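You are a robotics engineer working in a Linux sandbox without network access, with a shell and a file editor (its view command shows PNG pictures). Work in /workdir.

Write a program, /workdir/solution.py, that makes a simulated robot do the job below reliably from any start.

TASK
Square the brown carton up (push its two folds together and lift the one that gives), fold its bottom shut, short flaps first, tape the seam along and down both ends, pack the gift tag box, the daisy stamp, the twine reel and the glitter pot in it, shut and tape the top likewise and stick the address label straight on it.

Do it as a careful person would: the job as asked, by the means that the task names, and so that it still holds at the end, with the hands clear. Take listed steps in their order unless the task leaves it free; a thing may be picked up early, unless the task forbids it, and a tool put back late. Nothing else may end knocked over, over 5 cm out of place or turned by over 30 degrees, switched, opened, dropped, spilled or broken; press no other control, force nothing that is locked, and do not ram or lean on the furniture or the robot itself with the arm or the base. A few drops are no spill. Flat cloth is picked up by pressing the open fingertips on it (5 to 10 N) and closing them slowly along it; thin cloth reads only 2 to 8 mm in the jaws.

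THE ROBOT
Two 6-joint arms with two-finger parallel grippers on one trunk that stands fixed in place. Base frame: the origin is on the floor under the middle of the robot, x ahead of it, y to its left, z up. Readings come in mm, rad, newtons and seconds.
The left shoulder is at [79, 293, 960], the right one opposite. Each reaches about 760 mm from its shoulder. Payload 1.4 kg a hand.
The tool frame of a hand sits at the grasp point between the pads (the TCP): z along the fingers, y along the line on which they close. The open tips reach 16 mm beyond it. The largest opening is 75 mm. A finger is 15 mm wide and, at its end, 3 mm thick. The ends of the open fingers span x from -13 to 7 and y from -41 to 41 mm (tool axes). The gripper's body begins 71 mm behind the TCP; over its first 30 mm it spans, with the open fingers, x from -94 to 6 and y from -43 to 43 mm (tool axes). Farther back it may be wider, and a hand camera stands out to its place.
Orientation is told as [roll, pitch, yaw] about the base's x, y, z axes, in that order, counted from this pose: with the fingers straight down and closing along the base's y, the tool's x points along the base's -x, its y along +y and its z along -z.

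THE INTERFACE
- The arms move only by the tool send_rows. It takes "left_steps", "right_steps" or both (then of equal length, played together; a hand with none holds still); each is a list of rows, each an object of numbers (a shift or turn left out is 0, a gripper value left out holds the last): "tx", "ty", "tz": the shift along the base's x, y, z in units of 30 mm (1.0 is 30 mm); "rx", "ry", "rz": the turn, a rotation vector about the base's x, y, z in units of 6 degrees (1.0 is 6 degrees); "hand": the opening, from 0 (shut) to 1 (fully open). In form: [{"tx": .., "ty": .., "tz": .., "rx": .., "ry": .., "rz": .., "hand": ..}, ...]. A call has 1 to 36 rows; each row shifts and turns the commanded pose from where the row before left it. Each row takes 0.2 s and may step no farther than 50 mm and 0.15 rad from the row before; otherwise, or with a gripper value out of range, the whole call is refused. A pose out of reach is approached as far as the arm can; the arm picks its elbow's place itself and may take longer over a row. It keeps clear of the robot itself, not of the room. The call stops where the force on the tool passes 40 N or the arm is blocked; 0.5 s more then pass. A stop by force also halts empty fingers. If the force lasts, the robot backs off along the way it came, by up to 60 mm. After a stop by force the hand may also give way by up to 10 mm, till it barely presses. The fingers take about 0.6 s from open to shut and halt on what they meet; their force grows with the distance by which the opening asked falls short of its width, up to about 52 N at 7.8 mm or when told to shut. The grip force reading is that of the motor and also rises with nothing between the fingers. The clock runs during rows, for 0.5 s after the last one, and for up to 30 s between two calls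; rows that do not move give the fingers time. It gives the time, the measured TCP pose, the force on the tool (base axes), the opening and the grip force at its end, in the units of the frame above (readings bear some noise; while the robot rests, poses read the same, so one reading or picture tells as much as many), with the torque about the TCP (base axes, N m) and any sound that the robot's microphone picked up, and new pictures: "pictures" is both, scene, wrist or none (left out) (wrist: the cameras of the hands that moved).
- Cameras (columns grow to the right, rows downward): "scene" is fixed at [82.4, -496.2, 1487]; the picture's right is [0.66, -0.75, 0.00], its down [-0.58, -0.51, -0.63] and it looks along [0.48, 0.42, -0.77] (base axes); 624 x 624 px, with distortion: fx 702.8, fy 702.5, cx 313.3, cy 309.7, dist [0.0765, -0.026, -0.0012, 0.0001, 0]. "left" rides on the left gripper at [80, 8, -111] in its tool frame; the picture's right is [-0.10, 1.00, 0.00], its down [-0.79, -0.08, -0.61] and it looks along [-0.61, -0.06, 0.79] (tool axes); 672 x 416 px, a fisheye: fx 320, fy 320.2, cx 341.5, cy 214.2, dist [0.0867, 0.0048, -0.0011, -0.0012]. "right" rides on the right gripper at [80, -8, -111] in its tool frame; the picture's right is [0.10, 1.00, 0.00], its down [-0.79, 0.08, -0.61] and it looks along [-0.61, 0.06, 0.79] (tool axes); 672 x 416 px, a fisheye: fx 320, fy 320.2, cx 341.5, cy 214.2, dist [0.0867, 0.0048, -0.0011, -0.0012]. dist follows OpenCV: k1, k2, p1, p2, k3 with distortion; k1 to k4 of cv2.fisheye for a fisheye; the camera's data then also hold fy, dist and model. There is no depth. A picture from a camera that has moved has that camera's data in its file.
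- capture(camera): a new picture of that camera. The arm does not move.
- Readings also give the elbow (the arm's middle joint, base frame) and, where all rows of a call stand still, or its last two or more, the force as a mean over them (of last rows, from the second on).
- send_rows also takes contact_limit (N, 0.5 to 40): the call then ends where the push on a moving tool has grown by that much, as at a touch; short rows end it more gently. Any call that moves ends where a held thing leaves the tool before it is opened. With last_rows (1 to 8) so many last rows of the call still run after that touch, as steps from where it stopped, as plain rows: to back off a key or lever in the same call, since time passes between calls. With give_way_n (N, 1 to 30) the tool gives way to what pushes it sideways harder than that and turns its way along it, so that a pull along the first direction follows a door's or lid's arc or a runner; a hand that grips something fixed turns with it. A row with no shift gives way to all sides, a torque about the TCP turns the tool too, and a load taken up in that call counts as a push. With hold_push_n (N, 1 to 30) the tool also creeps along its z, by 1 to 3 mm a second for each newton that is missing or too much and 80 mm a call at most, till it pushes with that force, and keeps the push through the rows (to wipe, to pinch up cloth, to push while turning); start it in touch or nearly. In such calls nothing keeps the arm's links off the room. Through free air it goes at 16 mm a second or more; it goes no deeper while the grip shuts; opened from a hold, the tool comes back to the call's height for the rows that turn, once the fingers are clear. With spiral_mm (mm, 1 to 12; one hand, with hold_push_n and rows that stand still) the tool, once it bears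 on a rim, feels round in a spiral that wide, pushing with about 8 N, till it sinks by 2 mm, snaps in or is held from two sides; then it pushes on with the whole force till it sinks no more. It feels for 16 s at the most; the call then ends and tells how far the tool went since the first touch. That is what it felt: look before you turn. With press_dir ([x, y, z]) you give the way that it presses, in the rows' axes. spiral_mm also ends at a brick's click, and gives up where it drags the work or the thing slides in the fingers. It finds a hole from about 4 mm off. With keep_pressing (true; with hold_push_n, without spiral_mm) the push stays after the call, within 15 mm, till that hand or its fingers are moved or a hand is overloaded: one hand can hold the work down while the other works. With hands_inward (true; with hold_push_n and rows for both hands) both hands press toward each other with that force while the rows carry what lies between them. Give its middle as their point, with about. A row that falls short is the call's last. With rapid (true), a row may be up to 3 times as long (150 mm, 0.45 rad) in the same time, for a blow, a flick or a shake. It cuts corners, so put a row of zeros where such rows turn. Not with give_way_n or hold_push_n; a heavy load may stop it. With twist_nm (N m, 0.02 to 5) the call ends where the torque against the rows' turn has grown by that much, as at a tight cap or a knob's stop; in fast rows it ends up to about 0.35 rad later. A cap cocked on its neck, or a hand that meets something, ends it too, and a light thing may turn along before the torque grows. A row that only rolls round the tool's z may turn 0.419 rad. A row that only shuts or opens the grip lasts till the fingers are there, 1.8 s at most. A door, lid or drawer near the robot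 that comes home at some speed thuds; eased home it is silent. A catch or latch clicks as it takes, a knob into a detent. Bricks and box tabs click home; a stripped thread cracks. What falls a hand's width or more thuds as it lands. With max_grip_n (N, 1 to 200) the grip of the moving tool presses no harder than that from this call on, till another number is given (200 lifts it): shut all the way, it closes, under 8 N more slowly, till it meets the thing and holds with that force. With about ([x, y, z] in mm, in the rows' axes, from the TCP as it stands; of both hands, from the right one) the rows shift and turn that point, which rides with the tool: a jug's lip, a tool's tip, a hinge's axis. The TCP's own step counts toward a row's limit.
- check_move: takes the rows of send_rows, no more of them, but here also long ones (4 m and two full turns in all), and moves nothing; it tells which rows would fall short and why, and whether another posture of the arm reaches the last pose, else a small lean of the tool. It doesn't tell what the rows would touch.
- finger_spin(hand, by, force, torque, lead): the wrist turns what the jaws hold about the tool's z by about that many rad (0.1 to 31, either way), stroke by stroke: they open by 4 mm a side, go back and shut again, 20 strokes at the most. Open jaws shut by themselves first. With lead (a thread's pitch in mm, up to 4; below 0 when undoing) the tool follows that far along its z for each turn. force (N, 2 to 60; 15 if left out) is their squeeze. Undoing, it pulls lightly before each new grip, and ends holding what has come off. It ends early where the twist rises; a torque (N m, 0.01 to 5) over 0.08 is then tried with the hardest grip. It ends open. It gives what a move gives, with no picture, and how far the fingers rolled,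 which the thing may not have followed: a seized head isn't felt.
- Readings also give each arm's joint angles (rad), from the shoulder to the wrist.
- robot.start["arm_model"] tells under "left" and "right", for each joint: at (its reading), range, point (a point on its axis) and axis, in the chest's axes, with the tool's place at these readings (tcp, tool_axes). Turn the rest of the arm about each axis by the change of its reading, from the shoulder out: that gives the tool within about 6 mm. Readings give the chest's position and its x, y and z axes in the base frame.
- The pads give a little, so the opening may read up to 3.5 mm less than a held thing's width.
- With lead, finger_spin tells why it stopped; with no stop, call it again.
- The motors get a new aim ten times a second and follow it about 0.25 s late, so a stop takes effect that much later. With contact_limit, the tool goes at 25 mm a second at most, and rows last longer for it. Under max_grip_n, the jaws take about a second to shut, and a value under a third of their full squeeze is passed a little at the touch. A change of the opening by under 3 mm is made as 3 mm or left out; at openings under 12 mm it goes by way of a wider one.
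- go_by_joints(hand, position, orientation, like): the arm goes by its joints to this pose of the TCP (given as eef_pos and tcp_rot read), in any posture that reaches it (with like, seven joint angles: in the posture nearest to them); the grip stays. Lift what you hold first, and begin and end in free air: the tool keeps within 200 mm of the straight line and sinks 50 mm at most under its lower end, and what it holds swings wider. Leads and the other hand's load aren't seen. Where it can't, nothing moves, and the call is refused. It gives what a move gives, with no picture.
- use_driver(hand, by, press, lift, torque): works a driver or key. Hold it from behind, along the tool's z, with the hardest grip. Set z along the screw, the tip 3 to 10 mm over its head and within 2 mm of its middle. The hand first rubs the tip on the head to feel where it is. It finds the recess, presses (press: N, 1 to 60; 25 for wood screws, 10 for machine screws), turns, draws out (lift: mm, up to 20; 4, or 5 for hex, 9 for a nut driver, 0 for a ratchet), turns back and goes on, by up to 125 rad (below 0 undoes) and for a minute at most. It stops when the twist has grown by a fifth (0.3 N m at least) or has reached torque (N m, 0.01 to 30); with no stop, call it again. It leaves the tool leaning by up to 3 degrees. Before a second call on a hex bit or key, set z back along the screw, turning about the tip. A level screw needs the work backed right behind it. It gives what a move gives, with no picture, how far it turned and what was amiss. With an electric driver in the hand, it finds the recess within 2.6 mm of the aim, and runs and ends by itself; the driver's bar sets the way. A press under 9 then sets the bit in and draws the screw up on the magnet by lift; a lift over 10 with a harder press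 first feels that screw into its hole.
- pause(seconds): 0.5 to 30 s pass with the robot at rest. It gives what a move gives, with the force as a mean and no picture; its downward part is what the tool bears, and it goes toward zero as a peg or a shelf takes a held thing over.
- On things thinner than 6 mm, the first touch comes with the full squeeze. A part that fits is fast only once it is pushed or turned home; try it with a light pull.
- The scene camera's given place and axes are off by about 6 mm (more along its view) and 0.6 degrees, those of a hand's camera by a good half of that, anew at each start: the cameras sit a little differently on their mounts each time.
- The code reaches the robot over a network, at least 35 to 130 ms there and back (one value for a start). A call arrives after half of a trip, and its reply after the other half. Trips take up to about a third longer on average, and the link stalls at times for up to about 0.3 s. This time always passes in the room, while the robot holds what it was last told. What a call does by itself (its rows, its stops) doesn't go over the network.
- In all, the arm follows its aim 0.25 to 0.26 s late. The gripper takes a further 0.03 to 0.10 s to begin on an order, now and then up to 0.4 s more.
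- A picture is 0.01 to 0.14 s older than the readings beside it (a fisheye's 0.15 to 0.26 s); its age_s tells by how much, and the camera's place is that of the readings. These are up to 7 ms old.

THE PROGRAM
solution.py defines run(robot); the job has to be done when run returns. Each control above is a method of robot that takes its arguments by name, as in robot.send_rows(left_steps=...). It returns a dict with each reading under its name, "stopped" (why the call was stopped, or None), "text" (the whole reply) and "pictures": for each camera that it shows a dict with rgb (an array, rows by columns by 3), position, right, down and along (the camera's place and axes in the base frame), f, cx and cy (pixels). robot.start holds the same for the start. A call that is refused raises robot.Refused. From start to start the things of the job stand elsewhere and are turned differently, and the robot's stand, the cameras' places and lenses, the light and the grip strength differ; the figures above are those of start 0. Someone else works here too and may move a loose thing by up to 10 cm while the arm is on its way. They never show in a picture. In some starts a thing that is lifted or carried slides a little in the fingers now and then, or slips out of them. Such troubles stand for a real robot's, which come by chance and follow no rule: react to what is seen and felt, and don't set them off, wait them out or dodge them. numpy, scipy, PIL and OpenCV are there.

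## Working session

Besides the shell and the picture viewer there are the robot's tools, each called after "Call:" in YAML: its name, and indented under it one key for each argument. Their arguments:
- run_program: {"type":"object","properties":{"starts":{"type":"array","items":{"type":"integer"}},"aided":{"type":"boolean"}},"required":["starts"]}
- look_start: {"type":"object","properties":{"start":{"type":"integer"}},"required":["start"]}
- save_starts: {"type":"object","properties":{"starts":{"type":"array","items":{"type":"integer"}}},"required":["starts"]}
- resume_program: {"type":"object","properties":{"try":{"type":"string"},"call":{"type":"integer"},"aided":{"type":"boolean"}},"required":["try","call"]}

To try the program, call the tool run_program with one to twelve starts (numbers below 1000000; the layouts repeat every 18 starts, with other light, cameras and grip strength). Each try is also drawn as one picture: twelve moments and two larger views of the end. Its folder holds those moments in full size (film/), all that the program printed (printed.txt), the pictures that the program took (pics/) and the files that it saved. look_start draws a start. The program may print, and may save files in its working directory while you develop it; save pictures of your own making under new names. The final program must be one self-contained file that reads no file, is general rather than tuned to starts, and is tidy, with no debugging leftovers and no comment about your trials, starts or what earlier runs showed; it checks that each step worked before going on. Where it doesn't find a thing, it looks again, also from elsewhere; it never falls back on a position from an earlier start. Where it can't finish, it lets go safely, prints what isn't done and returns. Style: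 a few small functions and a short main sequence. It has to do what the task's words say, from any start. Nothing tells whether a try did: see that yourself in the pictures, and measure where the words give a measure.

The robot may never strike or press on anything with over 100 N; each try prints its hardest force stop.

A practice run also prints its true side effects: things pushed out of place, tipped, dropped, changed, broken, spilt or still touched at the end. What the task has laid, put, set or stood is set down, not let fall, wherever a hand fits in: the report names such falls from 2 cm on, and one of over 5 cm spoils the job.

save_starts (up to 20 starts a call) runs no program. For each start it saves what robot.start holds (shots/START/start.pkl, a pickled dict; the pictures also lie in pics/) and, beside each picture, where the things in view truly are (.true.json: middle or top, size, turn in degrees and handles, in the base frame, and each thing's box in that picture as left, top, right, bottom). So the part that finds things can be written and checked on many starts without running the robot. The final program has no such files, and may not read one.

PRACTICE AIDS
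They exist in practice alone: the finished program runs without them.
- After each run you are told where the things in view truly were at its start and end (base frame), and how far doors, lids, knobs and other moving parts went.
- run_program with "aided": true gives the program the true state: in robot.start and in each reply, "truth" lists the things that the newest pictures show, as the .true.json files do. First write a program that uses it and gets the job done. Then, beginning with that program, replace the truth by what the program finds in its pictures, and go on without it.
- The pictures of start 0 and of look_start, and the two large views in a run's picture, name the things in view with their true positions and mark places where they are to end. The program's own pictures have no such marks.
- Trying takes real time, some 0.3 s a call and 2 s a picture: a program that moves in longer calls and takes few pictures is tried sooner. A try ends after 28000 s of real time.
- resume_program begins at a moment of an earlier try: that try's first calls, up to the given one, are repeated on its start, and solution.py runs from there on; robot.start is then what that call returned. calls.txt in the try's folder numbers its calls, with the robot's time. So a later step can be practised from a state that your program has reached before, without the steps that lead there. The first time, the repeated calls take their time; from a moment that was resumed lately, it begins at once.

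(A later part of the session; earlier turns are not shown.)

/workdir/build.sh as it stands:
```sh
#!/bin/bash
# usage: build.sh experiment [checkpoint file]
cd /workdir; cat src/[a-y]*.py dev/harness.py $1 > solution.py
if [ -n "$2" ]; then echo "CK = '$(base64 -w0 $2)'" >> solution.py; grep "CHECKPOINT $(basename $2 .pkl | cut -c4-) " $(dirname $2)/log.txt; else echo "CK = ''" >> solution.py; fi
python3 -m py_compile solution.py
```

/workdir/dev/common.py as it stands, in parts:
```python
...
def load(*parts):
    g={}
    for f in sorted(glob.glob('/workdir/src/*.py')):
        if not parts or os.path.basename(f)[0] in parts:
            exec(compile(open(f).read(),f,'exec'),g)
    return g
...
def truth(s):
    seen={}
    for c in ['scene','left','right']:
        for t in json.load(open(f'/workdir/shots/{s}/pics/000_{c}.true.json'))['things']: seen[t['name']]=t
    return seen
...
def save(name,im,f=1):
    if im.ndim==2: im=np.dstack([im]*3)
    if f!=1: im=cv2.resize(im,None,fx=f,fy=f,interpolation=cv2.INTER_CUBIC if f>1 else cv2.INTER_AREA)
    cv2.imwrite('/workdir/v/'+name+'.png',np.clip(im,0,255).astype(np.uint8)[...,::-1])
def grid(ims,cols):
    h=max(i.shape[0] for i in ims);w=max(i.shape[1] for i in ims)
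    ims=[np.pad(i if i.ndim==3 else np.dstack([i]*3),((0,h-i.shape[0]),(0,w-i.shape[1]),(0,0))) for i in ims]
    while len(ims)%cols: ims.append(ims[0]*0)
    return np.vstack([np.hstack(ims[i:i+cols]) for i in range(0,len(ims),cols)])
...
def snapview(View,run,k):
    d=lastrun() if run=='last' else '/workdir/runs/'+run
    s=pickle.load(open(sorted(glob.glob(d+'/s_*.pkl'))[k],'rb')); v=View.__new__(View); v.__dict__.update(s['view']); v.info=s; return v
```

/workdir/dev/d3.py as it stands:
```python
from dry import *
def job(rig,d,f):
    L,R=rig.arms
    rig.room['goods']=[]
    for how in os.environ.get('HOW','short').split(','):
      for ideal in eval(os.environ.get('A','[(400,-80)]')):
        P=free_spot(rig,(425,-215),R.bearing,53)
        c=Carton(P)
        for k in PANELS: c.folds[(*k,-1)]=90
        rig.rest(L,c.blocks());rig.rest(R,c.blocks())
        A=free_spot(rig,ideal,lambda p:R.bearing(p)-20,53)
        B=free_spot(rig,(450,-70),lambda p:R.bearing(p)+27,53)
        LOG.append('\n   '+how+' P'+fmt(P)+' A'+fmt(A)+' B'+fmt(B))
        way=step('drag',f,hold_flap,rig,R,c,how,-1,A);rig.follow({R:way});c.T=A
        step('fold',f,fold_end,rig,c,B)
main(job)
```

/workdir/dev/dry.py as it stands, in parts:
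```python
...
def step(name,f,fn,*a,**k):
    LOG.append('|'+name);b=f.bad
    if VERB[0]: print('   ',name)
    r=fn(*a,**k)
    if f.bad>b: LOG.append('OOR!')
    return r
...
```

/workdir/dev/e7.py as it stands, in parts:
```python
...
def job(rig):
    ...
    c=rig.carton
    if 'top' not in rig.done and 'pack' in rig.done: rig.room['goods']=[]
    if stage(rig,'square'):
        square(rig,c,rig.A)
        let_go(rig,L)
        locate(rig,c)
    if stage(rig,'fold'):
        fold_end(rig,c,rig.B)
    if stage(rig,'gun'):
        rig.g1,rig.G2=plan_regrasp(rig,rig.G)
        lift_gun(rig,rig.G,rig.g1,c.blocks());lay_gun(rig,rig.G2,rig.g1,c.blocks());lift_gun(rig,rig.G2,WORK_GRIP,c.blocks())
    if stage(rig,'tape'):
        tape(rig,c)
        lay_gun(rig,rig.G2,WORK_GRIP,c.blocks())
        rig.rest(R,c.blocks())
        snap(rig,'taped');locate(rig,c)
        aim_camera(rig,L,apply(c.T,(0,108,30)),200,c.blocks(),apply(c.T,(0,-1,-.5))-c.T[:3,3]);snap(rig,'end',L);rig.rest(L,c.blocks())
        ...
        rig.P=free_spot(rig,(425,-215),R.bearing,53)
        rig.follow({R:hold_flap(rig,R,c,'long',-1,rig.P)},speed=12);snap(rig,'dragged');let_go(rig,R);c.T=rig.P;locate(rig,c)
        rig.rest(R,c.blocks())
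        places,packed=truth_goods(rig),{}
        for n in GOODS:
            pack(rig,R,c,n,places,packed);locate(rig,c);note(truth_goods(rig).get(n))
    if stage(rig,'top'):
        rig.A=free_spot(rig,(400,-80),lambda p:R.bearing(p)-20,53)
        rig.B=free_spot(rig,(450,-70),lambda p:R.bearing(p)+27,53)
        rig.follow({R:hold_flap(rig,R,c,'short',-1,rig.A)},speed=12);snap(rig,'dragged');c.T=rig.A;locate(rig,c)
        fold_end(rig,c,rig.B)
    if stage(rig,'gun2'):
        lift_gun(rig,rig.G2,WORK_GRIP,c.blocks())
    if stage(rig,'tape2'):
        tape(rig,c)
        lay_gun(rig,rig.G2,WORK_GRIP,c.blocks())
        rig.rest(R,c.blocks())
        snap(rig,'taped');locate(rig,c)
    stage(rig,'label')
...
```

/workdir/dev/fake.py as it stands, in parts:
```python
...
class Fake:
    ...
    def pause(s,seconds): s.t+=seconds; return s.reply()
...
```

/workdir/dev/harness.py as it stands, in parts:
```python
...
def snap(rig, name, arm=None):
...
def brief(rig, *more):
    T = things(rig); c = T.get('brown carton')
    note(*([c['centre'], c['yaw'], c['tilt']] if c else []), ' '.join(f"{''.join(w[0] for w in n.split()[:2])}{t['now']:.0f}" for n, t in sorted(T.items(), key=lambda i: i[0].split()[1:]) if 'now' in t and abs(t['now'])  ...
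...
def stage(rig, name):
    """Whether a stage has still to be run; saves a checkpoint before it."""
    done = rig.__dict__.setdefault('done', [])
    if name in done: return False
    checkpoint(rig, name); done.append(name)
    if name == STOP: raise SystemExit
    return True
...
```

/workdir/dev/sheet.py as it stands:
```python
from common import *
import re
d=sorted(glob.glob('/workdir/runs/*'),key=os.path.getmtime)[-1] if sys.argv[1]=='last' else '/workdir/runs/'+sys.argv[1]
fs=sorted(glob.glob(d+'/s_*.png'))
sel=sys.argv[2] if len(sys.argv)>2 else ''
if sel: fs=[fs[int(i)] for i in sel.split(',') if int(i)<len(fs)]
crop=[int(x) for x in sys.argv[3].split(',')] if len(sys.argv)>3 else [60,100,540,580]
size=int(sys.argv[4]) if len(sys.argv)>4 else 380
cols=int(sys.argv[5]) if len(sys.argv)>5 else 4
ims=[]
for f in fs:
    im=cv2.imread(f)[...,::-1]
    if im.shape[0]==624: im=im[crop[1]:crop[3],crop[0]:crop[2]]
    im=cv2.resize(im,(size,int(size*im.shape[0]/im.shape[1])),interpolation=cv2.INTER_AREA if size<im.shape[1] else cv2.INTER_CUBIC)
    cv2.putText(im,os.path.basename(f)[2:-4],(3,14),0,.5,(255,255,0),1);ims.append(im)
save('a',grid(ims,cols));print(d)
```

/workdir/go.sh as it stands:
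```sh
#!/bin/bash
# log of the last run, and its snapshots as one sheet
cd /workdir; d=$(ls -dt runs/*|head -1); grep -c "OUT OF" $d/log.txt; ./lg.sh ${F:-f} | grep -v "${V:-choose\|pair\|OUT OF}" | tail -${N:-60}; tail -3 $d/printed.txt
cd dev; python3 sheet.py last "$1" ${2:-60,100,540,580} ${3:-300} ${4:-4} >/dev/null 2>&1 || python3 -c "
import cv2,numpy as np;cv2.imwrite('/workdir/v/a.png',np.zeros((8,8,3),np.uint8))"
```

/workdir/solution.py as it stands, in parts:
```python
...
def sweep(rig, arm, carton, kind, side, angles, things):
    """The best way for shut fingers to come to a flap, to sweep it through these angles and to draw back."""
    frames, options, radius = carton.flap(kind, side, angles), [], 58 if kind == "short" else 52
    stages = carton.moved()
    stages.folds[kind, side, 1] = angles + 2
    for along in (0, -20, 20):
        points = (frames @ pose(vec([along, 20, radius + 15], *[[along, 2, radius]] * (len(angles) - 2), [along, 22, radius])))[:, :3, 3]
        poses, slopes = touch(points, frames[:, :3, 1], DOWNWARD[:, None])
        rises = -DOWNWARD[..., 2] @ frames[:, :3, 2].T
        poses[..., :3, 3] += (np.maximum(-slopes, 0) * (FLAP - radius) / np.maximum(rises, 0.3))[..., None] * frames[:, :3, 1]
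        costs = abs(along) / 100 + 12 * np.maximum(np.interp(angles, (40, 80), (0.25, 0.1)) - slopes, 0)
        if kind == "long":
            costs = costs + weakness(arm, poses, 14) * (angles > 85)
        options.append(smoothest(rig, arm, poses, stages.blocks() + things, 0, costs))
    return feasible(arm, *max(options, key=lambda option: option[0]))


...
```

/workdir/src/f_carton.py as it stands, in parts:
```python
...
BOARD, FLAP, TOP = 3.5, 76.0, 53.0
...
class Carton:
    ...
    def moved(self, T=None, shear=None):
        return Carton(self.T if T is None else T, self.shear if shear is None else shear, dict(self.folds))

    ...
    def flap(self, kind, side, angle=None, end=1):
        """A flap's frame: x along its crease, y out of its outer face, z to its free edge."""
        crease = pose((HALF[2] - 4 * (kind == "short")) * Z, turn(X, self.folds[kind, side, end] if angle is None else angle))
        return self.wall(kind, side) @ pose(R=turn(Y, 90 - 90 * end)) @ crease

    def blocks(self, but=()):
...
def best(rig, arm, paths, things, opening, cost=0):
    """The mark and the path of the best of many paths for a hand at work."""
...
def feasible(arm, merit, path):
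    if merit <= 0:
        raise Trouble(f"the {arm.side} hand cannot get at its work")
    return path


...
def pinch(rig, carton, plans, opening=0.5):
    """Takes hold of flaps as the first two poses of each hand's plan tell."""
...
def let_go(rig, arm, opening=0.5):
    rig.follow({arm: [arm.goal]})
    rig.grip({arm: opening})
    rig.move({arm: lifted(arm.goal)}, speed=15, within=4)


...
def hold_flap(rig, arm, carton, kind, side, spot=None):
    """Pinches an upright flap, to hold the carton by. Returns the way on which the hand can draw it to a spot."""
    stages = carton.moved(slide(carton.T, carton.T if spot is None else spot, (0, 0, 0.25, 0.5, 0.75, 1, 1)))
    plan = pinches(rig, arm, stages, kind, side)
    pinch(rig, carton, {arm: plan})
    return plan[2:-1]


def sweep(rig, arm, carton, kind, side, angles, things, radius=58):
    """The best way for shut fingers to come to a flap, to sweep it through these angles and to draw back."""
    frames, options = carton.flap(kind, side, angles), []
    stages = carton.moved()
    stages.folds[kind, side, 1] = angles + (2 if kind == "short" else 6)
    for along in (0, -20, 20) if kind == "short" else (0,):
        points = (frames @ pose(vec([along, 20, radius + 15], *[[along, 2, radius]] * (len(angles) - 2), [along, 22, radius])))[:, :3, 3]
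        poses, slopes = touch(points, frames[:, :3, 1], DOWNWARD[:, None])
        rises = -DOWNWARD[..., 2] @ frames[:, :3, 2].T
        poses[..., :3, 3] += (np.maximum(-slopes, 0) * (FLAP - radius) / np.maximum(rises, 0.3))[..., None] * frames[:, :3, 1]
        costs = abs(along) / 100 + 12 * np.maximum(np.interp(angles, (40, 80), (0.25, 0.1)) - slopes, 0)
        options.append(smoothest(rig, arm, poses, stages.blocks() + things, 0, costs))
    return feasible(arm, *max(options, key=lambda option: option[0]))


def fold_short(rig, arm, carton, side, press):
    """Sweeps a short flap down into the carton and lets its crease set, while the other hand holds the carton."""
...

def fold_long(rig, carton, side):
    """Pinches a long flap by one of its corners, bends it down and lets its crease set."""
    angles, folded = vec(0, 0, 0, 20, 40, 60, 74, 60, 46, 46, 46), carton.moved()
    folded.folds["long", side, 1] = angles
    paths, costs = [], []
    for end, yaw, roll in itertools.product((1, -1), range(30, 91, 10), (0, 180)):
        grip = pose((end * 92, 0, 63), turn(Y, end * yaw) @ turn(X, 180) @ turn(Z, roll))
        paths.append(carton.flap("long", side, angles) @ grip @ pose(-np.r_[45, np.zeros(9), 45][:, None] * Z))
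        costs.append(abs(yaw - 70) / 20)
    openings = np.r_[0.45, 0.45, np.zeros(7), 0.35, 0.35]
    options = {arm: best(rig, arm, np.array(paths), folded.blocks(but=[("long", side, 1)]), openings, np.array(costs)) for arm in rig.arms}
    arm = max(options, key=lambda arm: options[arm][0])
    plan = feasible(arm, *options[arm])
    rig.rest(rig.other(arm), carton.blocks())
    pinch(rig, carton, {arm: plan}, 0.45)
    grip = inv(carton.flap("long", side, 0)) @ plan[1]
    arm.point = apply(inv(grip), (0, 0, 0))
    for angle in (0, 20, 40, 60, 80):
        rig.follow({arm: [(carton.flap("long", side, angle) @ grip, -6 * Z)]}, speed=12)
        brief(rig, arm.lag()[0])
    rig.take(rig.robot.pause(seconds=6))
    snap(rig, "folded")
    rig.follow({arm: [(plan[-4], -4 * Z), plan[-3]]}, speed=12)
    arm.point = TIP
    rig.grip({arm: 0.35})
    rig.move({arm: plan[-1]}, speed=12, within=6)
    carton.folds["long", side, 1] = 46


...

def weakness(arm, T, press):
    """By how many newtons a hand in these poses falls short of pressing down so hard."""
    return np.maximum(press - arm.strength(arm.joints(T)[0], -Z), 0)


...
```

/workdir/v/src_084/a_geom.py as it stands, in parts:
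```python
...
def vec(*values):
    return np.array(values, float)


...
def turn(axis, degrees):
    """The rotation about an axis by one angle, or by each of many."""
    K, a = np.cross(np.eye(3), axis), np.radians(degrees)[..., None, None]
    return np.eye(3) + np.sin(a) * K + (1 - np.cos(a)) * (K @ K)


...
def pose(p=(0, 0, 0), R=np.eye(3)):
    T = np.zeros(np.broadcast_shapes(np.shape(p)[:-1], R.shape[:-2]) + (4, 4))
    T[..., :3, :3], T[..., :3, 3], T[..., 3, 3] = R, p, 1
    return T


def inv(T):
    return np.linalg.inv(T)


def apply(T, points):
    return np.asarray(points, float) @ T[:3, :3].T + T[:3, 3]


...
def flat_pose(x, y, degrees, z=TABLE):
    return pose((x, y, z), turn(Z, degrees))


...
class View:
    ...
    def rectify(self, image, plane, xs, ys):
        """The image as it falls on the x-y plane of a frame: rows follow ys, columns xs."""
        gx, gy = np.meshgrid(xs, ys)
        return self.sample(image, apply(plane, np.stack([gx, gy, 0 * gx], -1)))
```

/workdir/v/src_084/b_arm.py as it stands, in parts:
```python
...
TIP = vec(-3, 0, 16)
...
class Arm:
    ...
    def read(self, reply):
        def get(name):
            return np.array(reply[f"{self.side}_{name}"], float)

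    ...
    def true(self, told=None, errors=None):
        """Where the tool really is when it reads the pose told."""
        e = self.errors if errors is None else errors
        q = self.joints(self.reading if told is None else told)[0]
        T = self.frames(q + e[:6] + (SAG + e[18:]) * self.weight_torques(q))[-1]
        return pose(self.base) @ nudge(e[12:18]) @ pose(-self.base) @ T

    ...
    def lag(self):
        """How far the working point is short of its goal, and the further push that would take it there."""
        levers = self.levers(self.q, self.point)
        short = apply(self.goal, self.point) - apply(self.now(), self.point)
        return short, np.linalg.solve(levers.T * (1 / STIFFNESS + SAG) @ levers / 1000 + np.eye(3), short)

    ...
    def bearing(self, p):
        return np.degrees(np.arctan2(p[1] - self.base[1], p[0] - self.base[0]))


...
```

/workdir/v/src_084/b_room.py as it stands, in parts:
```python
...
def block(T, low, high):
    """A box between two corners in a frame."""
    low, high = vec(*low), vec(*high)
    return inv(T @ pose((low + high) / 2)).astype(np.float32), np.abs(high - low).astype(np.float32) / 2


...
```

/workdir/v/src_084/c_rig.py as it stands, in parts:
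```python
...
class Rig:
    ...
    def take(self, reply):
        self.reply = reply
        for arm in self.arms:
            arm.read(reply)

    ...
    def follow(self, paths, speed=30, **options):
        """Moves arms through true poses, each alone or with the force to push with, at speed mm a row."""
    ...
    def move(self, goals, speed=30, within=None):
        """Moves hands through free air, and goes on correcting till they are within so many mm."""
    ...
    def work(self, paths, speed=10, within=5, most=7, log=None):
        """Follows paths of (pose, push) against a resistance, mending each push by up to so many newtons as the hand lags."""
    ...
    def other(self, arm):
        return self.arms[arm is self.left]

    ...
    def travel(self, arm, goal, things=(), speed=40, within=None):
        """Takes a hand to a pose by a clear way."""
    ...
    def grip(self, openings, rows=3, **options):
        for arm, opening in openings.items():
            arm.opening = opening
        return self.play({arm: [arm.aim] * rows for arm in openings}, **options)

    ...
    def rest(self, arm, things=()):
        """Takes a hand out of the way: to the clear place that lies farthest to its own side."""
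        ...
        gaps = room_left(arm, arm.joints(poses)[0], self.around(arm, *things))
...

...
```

```bash
cd /workdir; python3 - <<'E'
s=open('src/f_carton.py').read()
a=s.index("def fold_long("); b=s.index("def weakness(")
new='''def bend_long(rig, carton, side):
    """Pinches a long flap, bends it part of the way down and lets its crease set."""
    angles, folded = vec(0, 0, 20, 40, 56, 32, 32), carton.moved()
    folded.folds["long", side, 1] = angles
    places = [(end * 92, end * yaw) for end in (1, -1) for yaw in range(0, 91, 10)] + list(itertools.product(range(-60, 61, 30), range(-40, 41, 10)))
    grips = np.array([pose((along, 0, 61), turn(Y, yaw) @ turn(X, 180) @ turn(Z, roll)) for along, yaw in places for roll in (0, 180)])
    paths = carton.flap("long", side, angles) @ grips[:, None] @ pose(-np.r_[45, np.zeros(5), 45][:, None] * Z)
    options = {arm: best(rig, arm, paths, folded.blocks(but=[("long", side, 1)]), np.r_[0.45, 0.45, 0, 0, 0, 0.35, 0.35]) for arm in rig.arms}
    arm = max(options, key=lambda arm: options[arm][0])
    plan = feasible(arm, *options[arm])
    rig.rest(rig.other(arm), carton.blocks())
    pinch(rig, carton, {arm: plan}, 0.45)
    arm.point = apply(inv(plan[1]) @ carton.flap("long", side, 0), (0, 0, 0))
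    for T in plan[1:5]:
        rig.follow({arm: [(T, -6 * Z)]}, speed=12)
        brief(rig, arm.lag()[0])
    rig.take(rig.robot.pause(seconds=6))
    snap(rig, "bent")
    rig.follow({arm: [(plan[5], -4 * Z), plan[5]]}, speed=12)
    arm.point = TIP
    rig.grip({arm: 0.35})
    rig.move({arm: plan[-1]}, speed=12, within=6)
    carton.folds["long", side, 1] = 32


def press_long(rig, carton):
    """Presses both long flaps down together, a hand on each, so that the carton stays where it is, and lets their creases set."""
    angles, paths = vec(28, 30, 45, 60, 75, 90, 70, 52), {}
    rig.grip({arm: 0 for arm in rig.arms})
    for arm in rig.arms:
        plan = sweep(rig, arm, carton, "long", -arm.sign, angles, [block(carton.T, (0, -400, TOP + 15), (400 * arm.sign, 400, 600))])
        rig.travel(arm, plan[0], carton.blocks(), within=2)
        pushes = -carton.flap("long", -arm.sign, angles)[:, :3, 1] * (0.6, 0.6, 1) * vec(0, 0, 3, 6, 8, 10, 0, 0)[:, None]
        paths[arm] = list(zip(plan, pushes))
    rig.work({arm: path[1:-2] for arm, path in paths.items()}, most=3)
    rig.take(rig.robot.pause(seconds=6))
    snap(rig, "pressed")
    rig.follow({arm: path[-2:] for arm, path in paths.items()}, speed=12)
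    carton.folds["long", 1, 1] = carton.folds["long", -1, 1] = 52
    for arm in rig.arms:
        rig.rest(arm, carton.blocks())


def fold_end(rig, carton, spot):
    """Folds the four upper flaps, the short ones first, and leaves the carton on the spot. The right hand holds its short flap."""
    left, right = rig.arms
    fold_short(rig, left, carton, 1, 12)
    locate(rig, carton)
    way = hold_flap(rig, left, carton, "long", 1, spot)
    let_go(rig, right)
    fold_short(rig, right, carton, -1, 10)
    rig.rest(right, carton.blocks())
    rig.follow({left: way}, speed=12)
    let_go(rig, left)
    carton.T = spot
    locate(rig, carton)


def fold_longs(rig, carton):
    for side in (1, -1):
        bend_long(rig, carton, side)
        locate(rig, carton)
    press_long(rig, carton)
    locate(rig, carton)


'''
s=s[:a]+new+s[b:]
s=s.replace('angles + (2 if kind == "short" else 6)','angles + 2')
open('src/f_carton.py','w').write(s)
s=open('dev/d3.py').read()
s=s.replace("step('fold',f,fold_end,rig,c,B)","c.T=B;c.folds['short',1,1]=c.folds['short',-1,1]=88;step('long',f,fold_longs,rig,c)").replace("way=step('drag',f,hold_flap,rig,R,c,how,-1,A);rig.follow({R:way});c.T=A","")
s=s.replace("bearing(p)+27,53)","bearing(p)+27,int(os.environ.get('H',53)))")
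open('dev/d4.py','w').write(s)
s=open('dev/e7.py').read()
s=s.replace("    if stage(rig,'gun'):","    if 'gun' not in rig.done and stage(rig,'long'):\n        fold_longs(rig,c)\n    if stage(rig,'gun'):")
s=s.replace("    if stage(rig,'gun2'):","    if stage(rig,'long2'):\n        fold_longs(rig,c)\n    if stage(rig,'gun2'):")
open('dev/e7.py','w').write(s)
E
cd dev; OMP_NUM_THREADS=1 python3 d4.py all | grep short | cut -c30-; H=127 OMP_NUM_THREADS=1 python3 d4.py 0,5,16,12 | grep short| cut -c30-
```

```text
,-84,12) B(451,-84,56) |long r4 l-0! l91 r91 t116 cpu2
,-81,13) B(440,-71,58) |long r4 l-3! l91 r91 OOR! t121 cpu3
,-78,13) B(452,-68,58) |long r4 l-0! l91 r91 t120 cpu3
,-80,13) B(448,-85,56) |long r4 l-0! l91 r91 t118 cpu2
,-125,5) B(482,-120,50) |long l5 l3 l90 r91 t94 cpu2
09,21) B(574,45,61) |long l3 l3 l-256! r91 t110 cpu3
,-78,13) B(451,-68,58) |long r4 l-3! l91 r91 t119 cpu3
,-113,9) B(449,-118,52) |long r5 l2 l90 r90 t118 cpu3
,-120,8) B(452,-130,50) |long r5 l3 l90 r90 t114 cpu3
,-79,13) B(449,-69,58) |long r4 l-4! l91 r91 t120 cpu3
,-81,13) B(400,-86,59) |long r5 l-6! l91 r90 t123 cpu3
,-94,10) B(464,-89,55) |long r4 l1 l90 r91 t120 cpu3
,-78,13) B(448,-68,58) |long r4 l-4! l91 r91 t123 cpu3
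53,18) B(544,-3,59) |long l3 l2 l87 r91 t105 cpu3
11,21) B(575,47,61) |long l3 l3 l-261! r91 t110 cpu3
,-114,7) B(465,-124,50) |long l5 l3 l90 r91 t99 cpu3
,-110,8) B(449,-125,51) |long r5 l2 l90 r90 t117 cpu3
,-110,8) B(453,-125,51) |long r5 l3 l90 r90 t114 cpu3
,-84,12) B(451,-84,56) |long l7 l5 l90 r91 t96 cpu3
09,21) B(574,45,61) |long l7 l5 l-452! r91 t110 cpu3
,-110,8) B(449,-125,51) |long l7 l5 l90 r91 t96 cpu3
,-78,13) B(448,-68,58) |long l7 l4 l90 r91 t100 cpu3
```

```bash
cd /workdir; sed -i 's/ \[lrbf\]\[bt\]-\\?\[0-9.\]\\+/ [lrbf]b-\\?[0-9.]\\+/' lg.sh; cat lg.sh; ./build.sh dev/e7.py runs/083_start16/ck_top.pkl
```

```text
#!/bin/bash
d=$(ls -dt /workdir/runs/* | head -1); echo $d
if [ "$1" = f ]; then sed 's/array//g' $d/log.txt; else sed 's/ [lrbf]b-\?[0-9.]\+//g; s/array//g' $d/log.txt; fi | sed 's/  */ /g; s/\[ /[/g; s/\.0,/,/g' | cut -c1-420
[588] CHECKPOINT top t 965.3
```

Call:
resume_program:
  try: "runs/083_start16"
  call: 588
  aided: true

```text
start 16: the program ran to its end; ended at 1368 s after 237 calls; force stops 0; side effects: none; picture: runs/086_start16/film.png
truly, at the start (base frame, mm): brown carton middle [425.0, -140.0, 742.0], turned -90.0 degrees; gift tag box middle [422.0, 160.0, 758.0], turned -90.0 degrees; brown carton inside top [380.0, -140.0, 818.0], turned -90.0 degrees; daisy stamp middle [338.0, 83.0, 756.0], turned -90.0 degrees; twine reel middle [338.0, 167.0, 761.0], turned -90.0 degrees; glitter pot middle [422.0, 75.0, 761.0], turned -90.0 degrees; address label middle [579.0, 105.0, 815.0], turned -90.0 degrees; brown carton left bottom flap middle [340.0, -110.0, 748.0], turned to 0.0 degrees (shut 90.0, open 0.0); brown carton front bottom flap middle [336.0, -140.0, 742.0], turned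 to 0.0 degrees (shut 90.0, open 0.0); picking tray middle [380.0, 125.0, 746.0], turned -90.0 degrees; brown carton left wall middle [425.0, -110.0, 748.0], turned to 2.0 degrees (shut 90.0, open 0.0); brown carton back bottom flap middle [336.0, -290.0, 751.0], turned to 0.0 degrees (shut 90.0, open 0.0); brown carton left top flap middle [510.0, -110.0, 748.0], turned to 0.0 degrees (shut 90.0, open 0.0); brown carton back wall middle [425.0, -290.0, 751.0], turned to 178.0 degrees (shut 90.0, open 0.0); brown carton front top flap middle [514.0, -140.0, 742.0], turned to 0.0 degrees (shut 90.0, open 0.0); brown carton right bottom flap middle [340.0, -320.0, 744.0], turned to -0.0 degrees (shut 90.0, open 0.0)
truly, at the end (base frame, mm): brown carton middle [517.0, -62.0, 792.0], turned -42.0 degrees; brown carton inside top [465.0, -119.0, 748.0], turned -42.0 degrees; address label middle [579.0, 105.0, 815.0], turned -90.0 degrees; picking tray middle [380.0, 130.0, 746.0], turned -89.0 degrees; blue tape gun middle [427.0, -481.0, 769.0], turned 44.0 degrees
truly, parts that move: brown carton left bottom flap turns from 90 (shut) to 0 (open) degrees: 0 at the start, 0 to 89.7 on the way, 89.7 at the end; brown carton front bottom flap turns from 90 (shut) to 0 (open) degrees: 0 at the start, 0 to 90 on the way, 90 at the end; brown carton left wall turns from 90 (shut) to 0 (open) degrees: 2 at the start, 2 to 87.5 on the way, 87.4 at the end; brown carton back bottom flap turns from 90 (shut) to 0 (open) degrees: 0 at the start, 0 to 90 on the way, 90 at the end; brown carton left top flap turns from 90 (shut) to 0 (open) degrees: 0 at the start, 0 to 154.5 on the way, 90.7 at the end; brown carton back wall turns from 90 (shut) to 0 (open) degrees: 178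 at the start, 92.5 to 178 on the way, 92.6 at the end; brown carton front top flap turns from 90 (shut) to 0 (open) degrees: 0 at the start, -0.5 to 90.3 on the way, 90.3 at the end; brown carton right bottom flap turns from 90 (shut) to 0 (open) degrees: -0 at the start, -0 to 89.7 on the way, 89.7 at the end
```

```bash
cd /workdir; F=x V="zzz\|smooth\|choose" N=1000 ./go.sh "" 100,60,560,520 300 5 | sed -n '/CHECKPOINT long2/,$p' | cut -c1-170
```

```text
[671] CHECKPOINT long2 t 1091.8
[679] [513, -61, 792.0] -39.0 90 lt91 rt87 lw87 [1.2 0.2 1.5]
[680] [513, -61, 792.0] -39.0 90 ft19 lt91 rt87 lw87 [0.3 -0.4 0.1]
[681] [513, -61, 792.0] -39.0 90 ft39 lt91 rt87 lw87 [-0.7 -0.6 -0.9]
[682] [513, -61, 792.0] -39.0 90 lt91 ft56 rt87 lw88 [0.5 -1.3 -1.2]
[684] bent ([513, -61, 792.0], -39, 90) lt91 ft56 bt-1 rt87 lw87 bw92 | L [284.2 338.6 1020.7] [0.8 -0.3 0.6] R [439.6 -58. 870.4] [-0.7 0.3 9.3]
[688] locate [455.7 -122.6 792. ] h 51.0 shear 0.0 moved 1.4 0.0 tilt 90
[696] [512, -62, 793.0] -39.0 90 lt91 ft31 rt87 lw87 [0.9 3.2 -4.1]
[697] [513, -64, 793.0] -40.0 90 lt91 bt18 ft31 rt88 lw88 [1.4 1.9 -4.4]
[698] [513, -64, 793.0] -40.0 90 lt91 bt38 ft31 rt88 lw88 [0.3 1.5 -3.9]
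[699] [512, -63, 793.0] -40.0 90 lt91 bt55 ft31 rt89 lw88 [-0.4 0.8 -3.4]
[701] bent ([512, -63, 793.0], -40, 90) lt91 bt55 ft31 rt89 lw88 bw92 | L [380.5 -96.1 880.6] [0.6 -1. 9.7] R [171.6 -495.9 1016.2] [0.6 -0.6 -0.6]
[705] locate [455.7 -123.6 792. ] h 51.0 shear 0.0 moved 1.0 0.0 tilt 90
[712] [513, -62, 792.0] -39.0 90 ft31 bt30 lt91 rt88 lw88 l [0.9 0.9 -1.9] [0. 0. 0.] r [-0.7 0.6 -3.9] [0. 0. 0.]
[714] [513, -62, 793.0] -39.0 90 ft42 bt45 lt91 rt89 lw88 l [-1.8 -2.1 3.2] [-0.8 -1.6 -2.1] r [0.7 -1. 0. ] [1.5 1.4 -3.2]
[715] [513, -62, 793.0] -39.0 90 ft58 bt60 lt91 rt89 lw88 l [-2.2 -1.9 1.6] [-1.4 -2.1 -4.9] r [2.4 1.5 1.7] [1.9 1.7 -6.3]
[718] [513, -62, 793.0] -39.0 90 bt81 ft90 lt91 rt90 lw88 l [11.2 -1.2 15.7] [-0.3 -0.4 -4.8] r [2.1 1.6 5.8] [1.2 1.4 -7.1]
[721] [513, -62, 792.0] -39.0 90 bt90 ft90 lt91 rt90 lw88 l [4.5 -0.7 1.5] [2.3 -0.9 -8.3] r [2.3 3.9 -0.5] [1.3 1.6 -9.8]
[723] pressed ([513, -62, 792.0], -39, 90) bt90 ft90 lt91 rt90 bw92 lw88 | L [468.4 -111.5 851.5] [-3.2 2.1 10.7] R [449.6 -145. 850.8] [-4.1 -3.7 12.6]
[727] locate [455.7 -123.6 792. ] h 51.0 shear 0.0 moved 0.0 0.0 tilt 90
[727] CHECKPOINT gun2 t 1211.0
[732] CHECKPOINT tape2 t 1221.2
[740] [0. 0. 0.] roller [0.7 -122.8 6.8] th 268 F [5.6 -1.8 -6.2] ([513, -62, 792.0], -39, 90) 
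[741] [-5.5 4.5 -0.2] roller [0. -120.9 7. ] th 268 F [9.2 -6.1 -4. ] ([516, -61, 792.0], -42, 90) rip
[742] [-5.3 4.6 -0.5] roller [-3. -119.9 33.1] th 264 F [6.3 -5.8 -6.8] ([516, -61, 792.0], -42, 90) rip
[743] [-5.2 4.9 -0.2] roller [-2.7 -120.4 33.8] th 264 F [8.4 -5.6 -5.5] ([516, -61, 792.0], -42, 90) 
[744] [-5.1 5.2 0.1] roller [-2.4 -119.5 34.4] th 264 F [3.9 -6. -6.1] ([516, -61, 792.0], -42, 90) 
[745] [0.5 1. 0.2] roller [0. -119.2 39.4] th 264 F [-5.5 1.3 -5.8] ([516, -61, 792.0], -42, 90) 
[746] wall ([516, -61, 792.0], -42, 90) lt91 bt53 ft53 lw88 bw92 | L [365.6 -54.4 813.1] [-0.9 1.6 1.1] R [572. -188.8 1020.7] [-5.5 1.3 -5.8]
[748] locate [455.6 -120. 792. ] h 48.0 shear 0.0 moved 3.6 3.0 tilt 90
[753] [517, -62, 792.0] -42.0 90 lt91 ft56 bt55 rt89 lw88 l [2.8 -3.3 8.6] [0.3 -0.3 -0.5]
[754] [517, -62, 792.0] -42.0 90 lt91 ft74 bt73 rt89 lw88 l [2.2 -1.8 -0.1] [0. 0. -5.]
[755] [516, -62, 792.0] -42.0 90 lt91 ft90 bt90 rt90 lw88 l [2.4 -2.9 0.5] [0. 0. -7.]
[756] [516, -62, 792.0] -42.0 90 lt91 ft90 bt90 rt90 lw88 l [2.4 -2.1 0.3] [0. 0. -11.]
[757] [0. 0. 0.] roller [0.5 -123.4 61.6] th 260 F [4.4 -0.8 -5.3] ([516, -62, 792.0], -42, 90) 
[758] [0.3 0.2 -0.5] roller [-0.2 -109.8 64.9] th 259 F [5.1 -1.4 -4.6] ([516, -62, 792.0], -42, 90) 
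[759] [0.2 -0. -3.3] roller [-1.3 -98.9 63.7] th 256 F [4.1 -1.2 -0.3] ([516, -62, 792.0], -42, 90) 
[760] [0.3 0.2 -10.2] roller [-0.1 -100. 67.1] th 255 F [5.1 -1.6 4. ] ([516, -62, 792.0], -42, 90) rip
[761] [0.4 0.5 -10.3] roller [-0.2 -99.7 66.8] th 255 F [2.5 -1.7 4.6] ([516, -62, 792.0], -42, 90) 
[762] [0.5 0.8 -10.3] roller [-0.2 -99.3 66. ] th 255 F [4.6 -2. 3.5] ([516, -62, 792.0], -42, 90) 
[763] corner ([516, -62, 792.0], -42, 90) lt91 ft90 bt90 rt90 lw88 bw93 | L [422.4 -90.2 849.7] [-3.2 2.1 12.1] R [531.8 -159.4 1047.1] [4.6 -2. 3.5]
[766] [-0.3 0.3 -8.3] roller [-1.9 -55. 67. ] th 250 F [3.7 -1.2 2.9] ([516, -62, 792.0], -42, 90) rip
[767] [0.4 0.6 -8.3] roller [-1.4 -10.4 66.8] th 244 F [4.6 1. 4.4] ([516, -62, 792.0], -42, 90) rip, rip
[768] [1. 0.9 -8.8] roller [-1.1 36.6 67.2] th 239 F [3. -0.5 2.5] ([516, -62, 792.0], -42, 90) rip, rip
[769] [1.2 1. -9.8] roller [1. 80.5 68. ] th 233 F [0.7 -0.7 4.2] ([516, -62, 792.0], -42, 90) rip
[770] [1.2 0.9 -9.8] roller [1.1 80.5 68. ] th 233 F [1.1 1. 6.3] ([516, -62, 792.0], -42, 90) 
[771] [1.2 0.9 -9.7] roller [1.2 80.6 68. ] th 233 F [1.8 0.9 6.2] ([516, -62, 792.0], -42, 90) 
[772] along ([516, -62, 792.0], -42, 90) lt91 ft90 bt90 rt90 lw87 bw93 | L [285.4 340.2 1016.1] [1.6 -1.4 2.1] R [345.5 9.1 1028.4] [1.8 0.9 6.2]
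[772] press at [57.5 51.5 57.3] 3.3540145671723813
[781] [516, -62, 792.0] -42.0 90 lt91 ft90 bt90 rt90 lw87 l [5.7 -4.7 2.1] [1.1 -1. -5.2]
[784] [516, -62, 792.0] -42.0 90 lt91 ft90 bt90 rt90 lw87 l [6.1 -3.9 1.3] [2.6 -2.5 -24.5]
[785] steady ([516, -62, 792.0], -42, 90) lt91 ft90 bt90 rt90 lw87 bw92 | L [449.8 -38.9 848. ] [-0.3 2. 26.6] R [345.2 9. 1028. ] [-0.4 1.1 5.7]
[786] [-0.4 0.3 -8.9] roller [-0.6 94. 68.3] th 230 F [1.9 0.4 5.8] ([516, -62, 792.0], -42, 90) rip
[787] [0.3 0.7 -9.6] roller [-0.6 94.3 68.1] th 230 F [0.5 -0.4 6.5] ([516, -62, 792.0], -42, 90) 
[788] [1. 1.1 -10.4] roller [-0.2 94.2 68.2] th 230 F [0. -1.2 7.3] ([516, -62, 792.0], -42, 90) 
[789] [1.5 1.3 -4.1] roller [-0.8 114. 56.3] th 230 F [-0.7 -0.9 0.7] ([516, -62, 792.0], -42, 90) 
[790] [1.9 0.8 -3.7] roller [-0.9 115.7 55.9] th 230 F [-0.5 -1.2 -0.5] ([516, -62, 792.0], -42, 90) 
[791] [2.4 0.3 -3.2] roller [-1.3 112.8 57.3] th 230 F [-2.4 0.9 -1. ] ([516, -62, 792.0], -42, 90) 
[792] [2.5 0. -0.8] roller [-0.6 113.1 69.6] th 226 F [0.2 -2.8 -0.3] ([516, -62, 792.0], -42, 90) 
[793] [2.1 0.6 -1.4] roller [0.7 116.7 68.9] th 226 F [0.3 -0.6 -4.6] ([516, -62, 792.0], -42, 90) 
[794] [1.8 1. -1.9] roller [1.6 121.3 65.7] th 227 F [-0.7 -2.4 -3.5] ([516, -62, 792.0], -42, 90) 
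[795] [2. 0.7 -2.6] roller [-3.9 123.5 34.3] th 226 F [2.2 4.7 -5.3] ([516, -62, 792.0], -42, 90) 
[796] [2. 0.8 -2.2] roller [-3.8 124.1 34.7] th 226 F [0.2 -0.3 -3.4] ([516, -62, 792.0], -42, 90) 
[797] [2.1 0.9 -2. ] roller [-2.4 124.5 36.6] th 226 F [0.6 0.4 -3.8] ([516, -62, 792.0], -42, 90) 
[798] [4.5 -4. 0. ] roller [-1.6 117.5 40.2] th 224 F [-3.7 5.3 -2.9] ([516, -62, 792.0], -42, 90) rip
[799] [4.9 -3.7 -0.6] roller [-1.5 117.4 39.8] th 224 F [-3.3 4.2 -2.6] ([516, -62, 792.0], -42, 90) 
[800] [5.2 -3.4 -1. ] roller [-0.9 117.4 40.5] th 224 F [-5.1 4.5 -1.9] ([516, -62, 792.0], -42, 90) 
[801] [5.4 -3.1 -2. ] roller [-3.5 117.8 5.8] th 224 F [-2. 2.9 0.4] ([516, -62, 792.0], -42, 90) rip
[802] [6. -2.7 -2.5] roller [-3.3 117.8 5.6] th 224 F [-2.9 2.1 -0.6] ([516, -62, 792.0], -42, 90) 
[803] [6.1 -2.6 -2.5] roller [-3.4 117.7 5.5] th 224 F [-3.9 2. -1.9] ([516, -62, 792.0], -42, 90) 
[804] down ([516, -62, 792.0], -42, 90) lt91 ft90 bt90 rt90 lw88 bw93 | L [450.7 -39.3 848. ] [-0.2 0.6 21.4] R [298.2 50. 949.5] [-3.9 2. -1.9]
[805] [3.7 -3.3 0. ] roller [-1.7 122.4 7. ] th 239 F [-4.6 5.2 -6.1] ([516, -62, 792.0], -42, 90) snap
[806] [5. -2.9 -1.1] roller [-1.7 122. 7.1] th 239 F [-6.7 4.8 -5.9] ([516, -62, 792.0], -42, 90) 
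[807] [5.8 -2.5 -2. ] roller [-1.2 122.2 7.2] th 239 F [-6.2 3. -5.5] ([517, -62, 792.0], -42, 90) 
[808] [4.3 -1.2 -2. ] roller [5.4 126.8 13.3] th 254 F [-4. 5. -5.6] ([517, -62, 792.0], -42, 90) 
[809] [4.2 -1.4 -2.1] roller [5.5 126.3 13.5] th 254 F [-4.1 3.2 -3.3] ([517, -62, 792.0], -42, 90) 
[810] [4.2 -1.6 -2.3] roller [5.4 126.4 13.3] th 254 F [-5.4 3.3 -3. ] ([517, -62, 792.0], -42, 90) 
[811] [1.9 0.4 -2.3] roller [-6.3 143. 12.2] th 254 F [1.5 -1.8 -6.6] ([517, -62, 792.0], -42, 90) 
[812] [1.7 1. -2.2] roller [-4.6 144.7 13.9] th 254 F [1.6 -0.9 -8.4] ([517, -62, 792.0], -42, 90) 
[813] [1.6 1.4 -2.1] roller [-3. 148.4 14.8] th 254 F [0.2 -1.1 -6.2] ([517, -62, 792.0], -42, 90) 
[814] cut ([517, -62, 792.0], -42, 90) lt91 ft90 bt90 rt90 lw87 bw93 | L [450.4 -39.7 848.2] [-4.7 3.4 25.7] R [345.7 8.4 995.2] [0.2 -1.1 -6.2]
[824] taped ([517, -62, 792.0], -42, 90) | L [283. 337.8 1014.2] [1.4 0.7 1.4] R [175.2 -498. 1020.4] [2.9 -1.8 1.8]
[825] locate [456.6 -121. 792. ] h 48.0 shear 0.0 moved 1.4 0.0 tilt 90
[825] CHECKPOINT label t 1368.1
```

View /workdir/v/a.png

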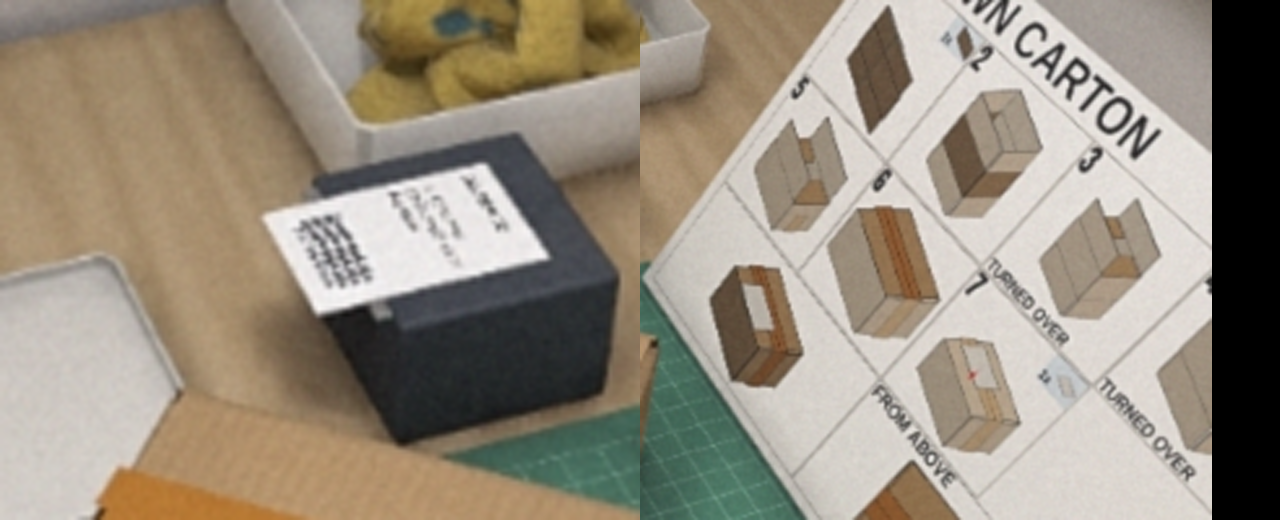

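```bash
cd /workdir/dev; python3 - <<'E'
from common import *
t=truth(16)
for n in t:
    if 'label' in n or 'leaflet' in n or 'goal' in n or 'inside' in n: print(t[n])
d=json.load(open('/workdir/shots/16/pics/000_scene.true.json')); print([k for k in d]); print({k:v for k,v in d.items() if k!='things'})
s=pickle.load(open(sorted(glob.glob('/workdir/runs/086_start16/s_*.pkl'))[-1],'rb'))
for n,v in s['truth'].items(): print(n,v)
im=s['view']['rgb']
save('a',grid([cv2.resize(im[130:260,240:400],None,fx=4,fy=4,interpolation=cv2.INTER_CUBIC),cv2.resize(im[130:330,400:620],None,fx=2.6,fy=2.6,interpolation=cv2.INTER_CUBIC)],2))
E
```

```text
{'name': 'brown carton inside', 'top': [380.0, -140.0, 818.0], 'size': [198.0, 138.0], 'yaw': -90.0}
{'name': 'address label', 'centre': [579.0, 105.0, 815.0], 'size': [76.0, 114.0, 0.0], 'yaw': -90.0, 'tilt': 0, 'foot_top_z': [814.0, 816.0], 'box': [497, 272, 515, 285]}
['time_s', 'things']
{'time_s': 0.0}
brown carton {'name': 'brown carton', 'centre': [517.0, -62.0, 792.0], 'size': [210.0, 101.0, 4.0], 'yaw': -42.0, 'tilt': 90, 'foot_top_z': [742.0, 843.0]}
gift tag box {'name': 'gift tag box', 'centre': [478.0, -71.0, 761.0], 'size': [70.0, 45.0, 28.0], 'yaw': 131.0, 'tilt': 5, 'foot_top_z': [743.0, 778.0]}
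inside {'name': 'brown carton inside', 'top': [465.0, -119.0, 748.0], 'size': [198.0, 138.0], 'yaw': -42.0}
daisy stamp {'name': 'daisy stamp', 'centre': [432.0, -110.0, 760.0], 'size': [50.0, 36.0, 25.0], 'yaw': 144.0, 'tilt': 0, 'foot_top_z': [747.0, 772.0]}
twine reel {'name': 'twine reel', 'centre': [472.0, -148.0, 763.0], 'size': [44.0, 44.0, 34.0], 'yaw': -71.0, 'tilt': 7, 'foot_top_z': [743.0, 783.0]}
glitter pot {'name': 'glitter pot', 'centre': [512.0, -115.0, 764.0], 'size': [40.0, 40.0, 34.0], 'yaw': -58.0, 'tilt': 1, 'foot_top_z': [747.0, 781.0]}
address label {'name': 'address label', 'centre': [579.0, 105.0, 815.0], 'size': [76.0, 114.0, 0.0], 'yaw': -90.0, 'tilt': 0, 'foot_top_z': [814.0, 816.0]}
picking tray {'name': 'picking tray', 'centre': [380.0, 130.0, 746.0], 'size': [180.0, 180.0, 12.0], 'yaw': -89.0, 'tilt': 0, 'foot_top_z': [740.0, 752.0]}
blue tape gun {'name': 'blue tape gun', 'centre': [427.0, -481.0, 769.0], 'size': [307.0, 125.0, 58.0], 'yaw': 44.0, 'tilt': 0, 'foot_top_z': [740.0, 798.0], 'handles': [[372.0, -559.0, 769.0]]}
```

View /workdir/v/a.png

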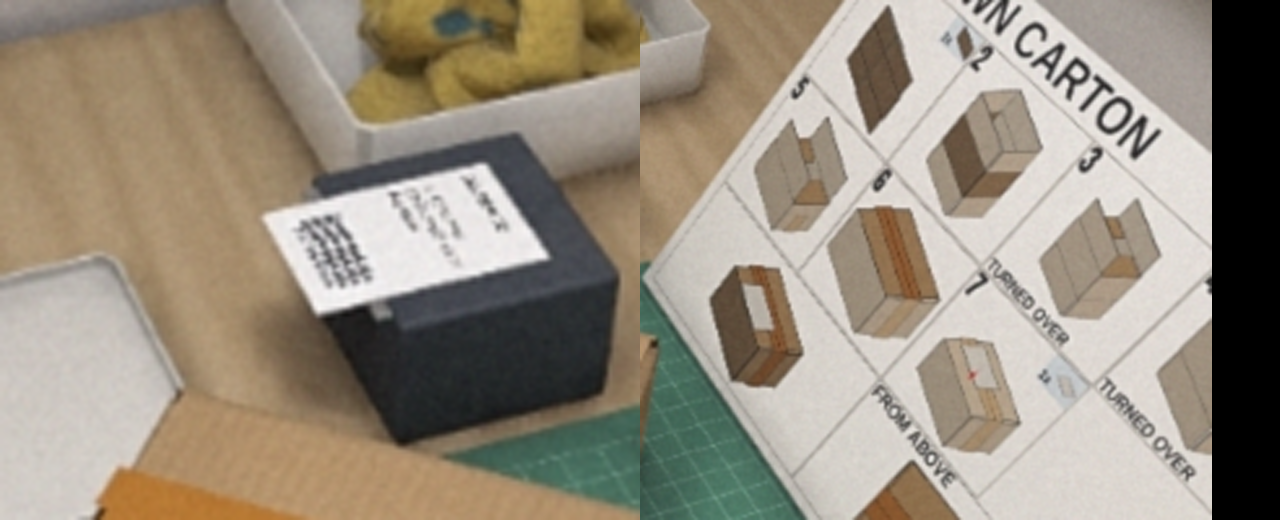

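```bash
cd /workdir/dev; python3 - <<'E'
from common import *
g=load();globals().update(g)
v=snapview(View,'086_start16',-1)
L=flat_pose(659,-195,0)@pose(R=turn(Y,42-90))
xs,ys=np.arange(150,-10,-0.4),np.arange(150,-150,-0.4)
im=v.rectify(v.rgb,L,xs,ys).transpose(1,0,2)
f=cv2.imread('/workdir/runs/086_start16/film.png')[...,::-1]; print(f.shape)
h,w=f.shape[:2]
save('a',grid([im,cv2.resize(f[h-w//2:,:],None,fx=0.8,fy=0.8)],1))
E
```

```text
(1000, 1280, 3)
```

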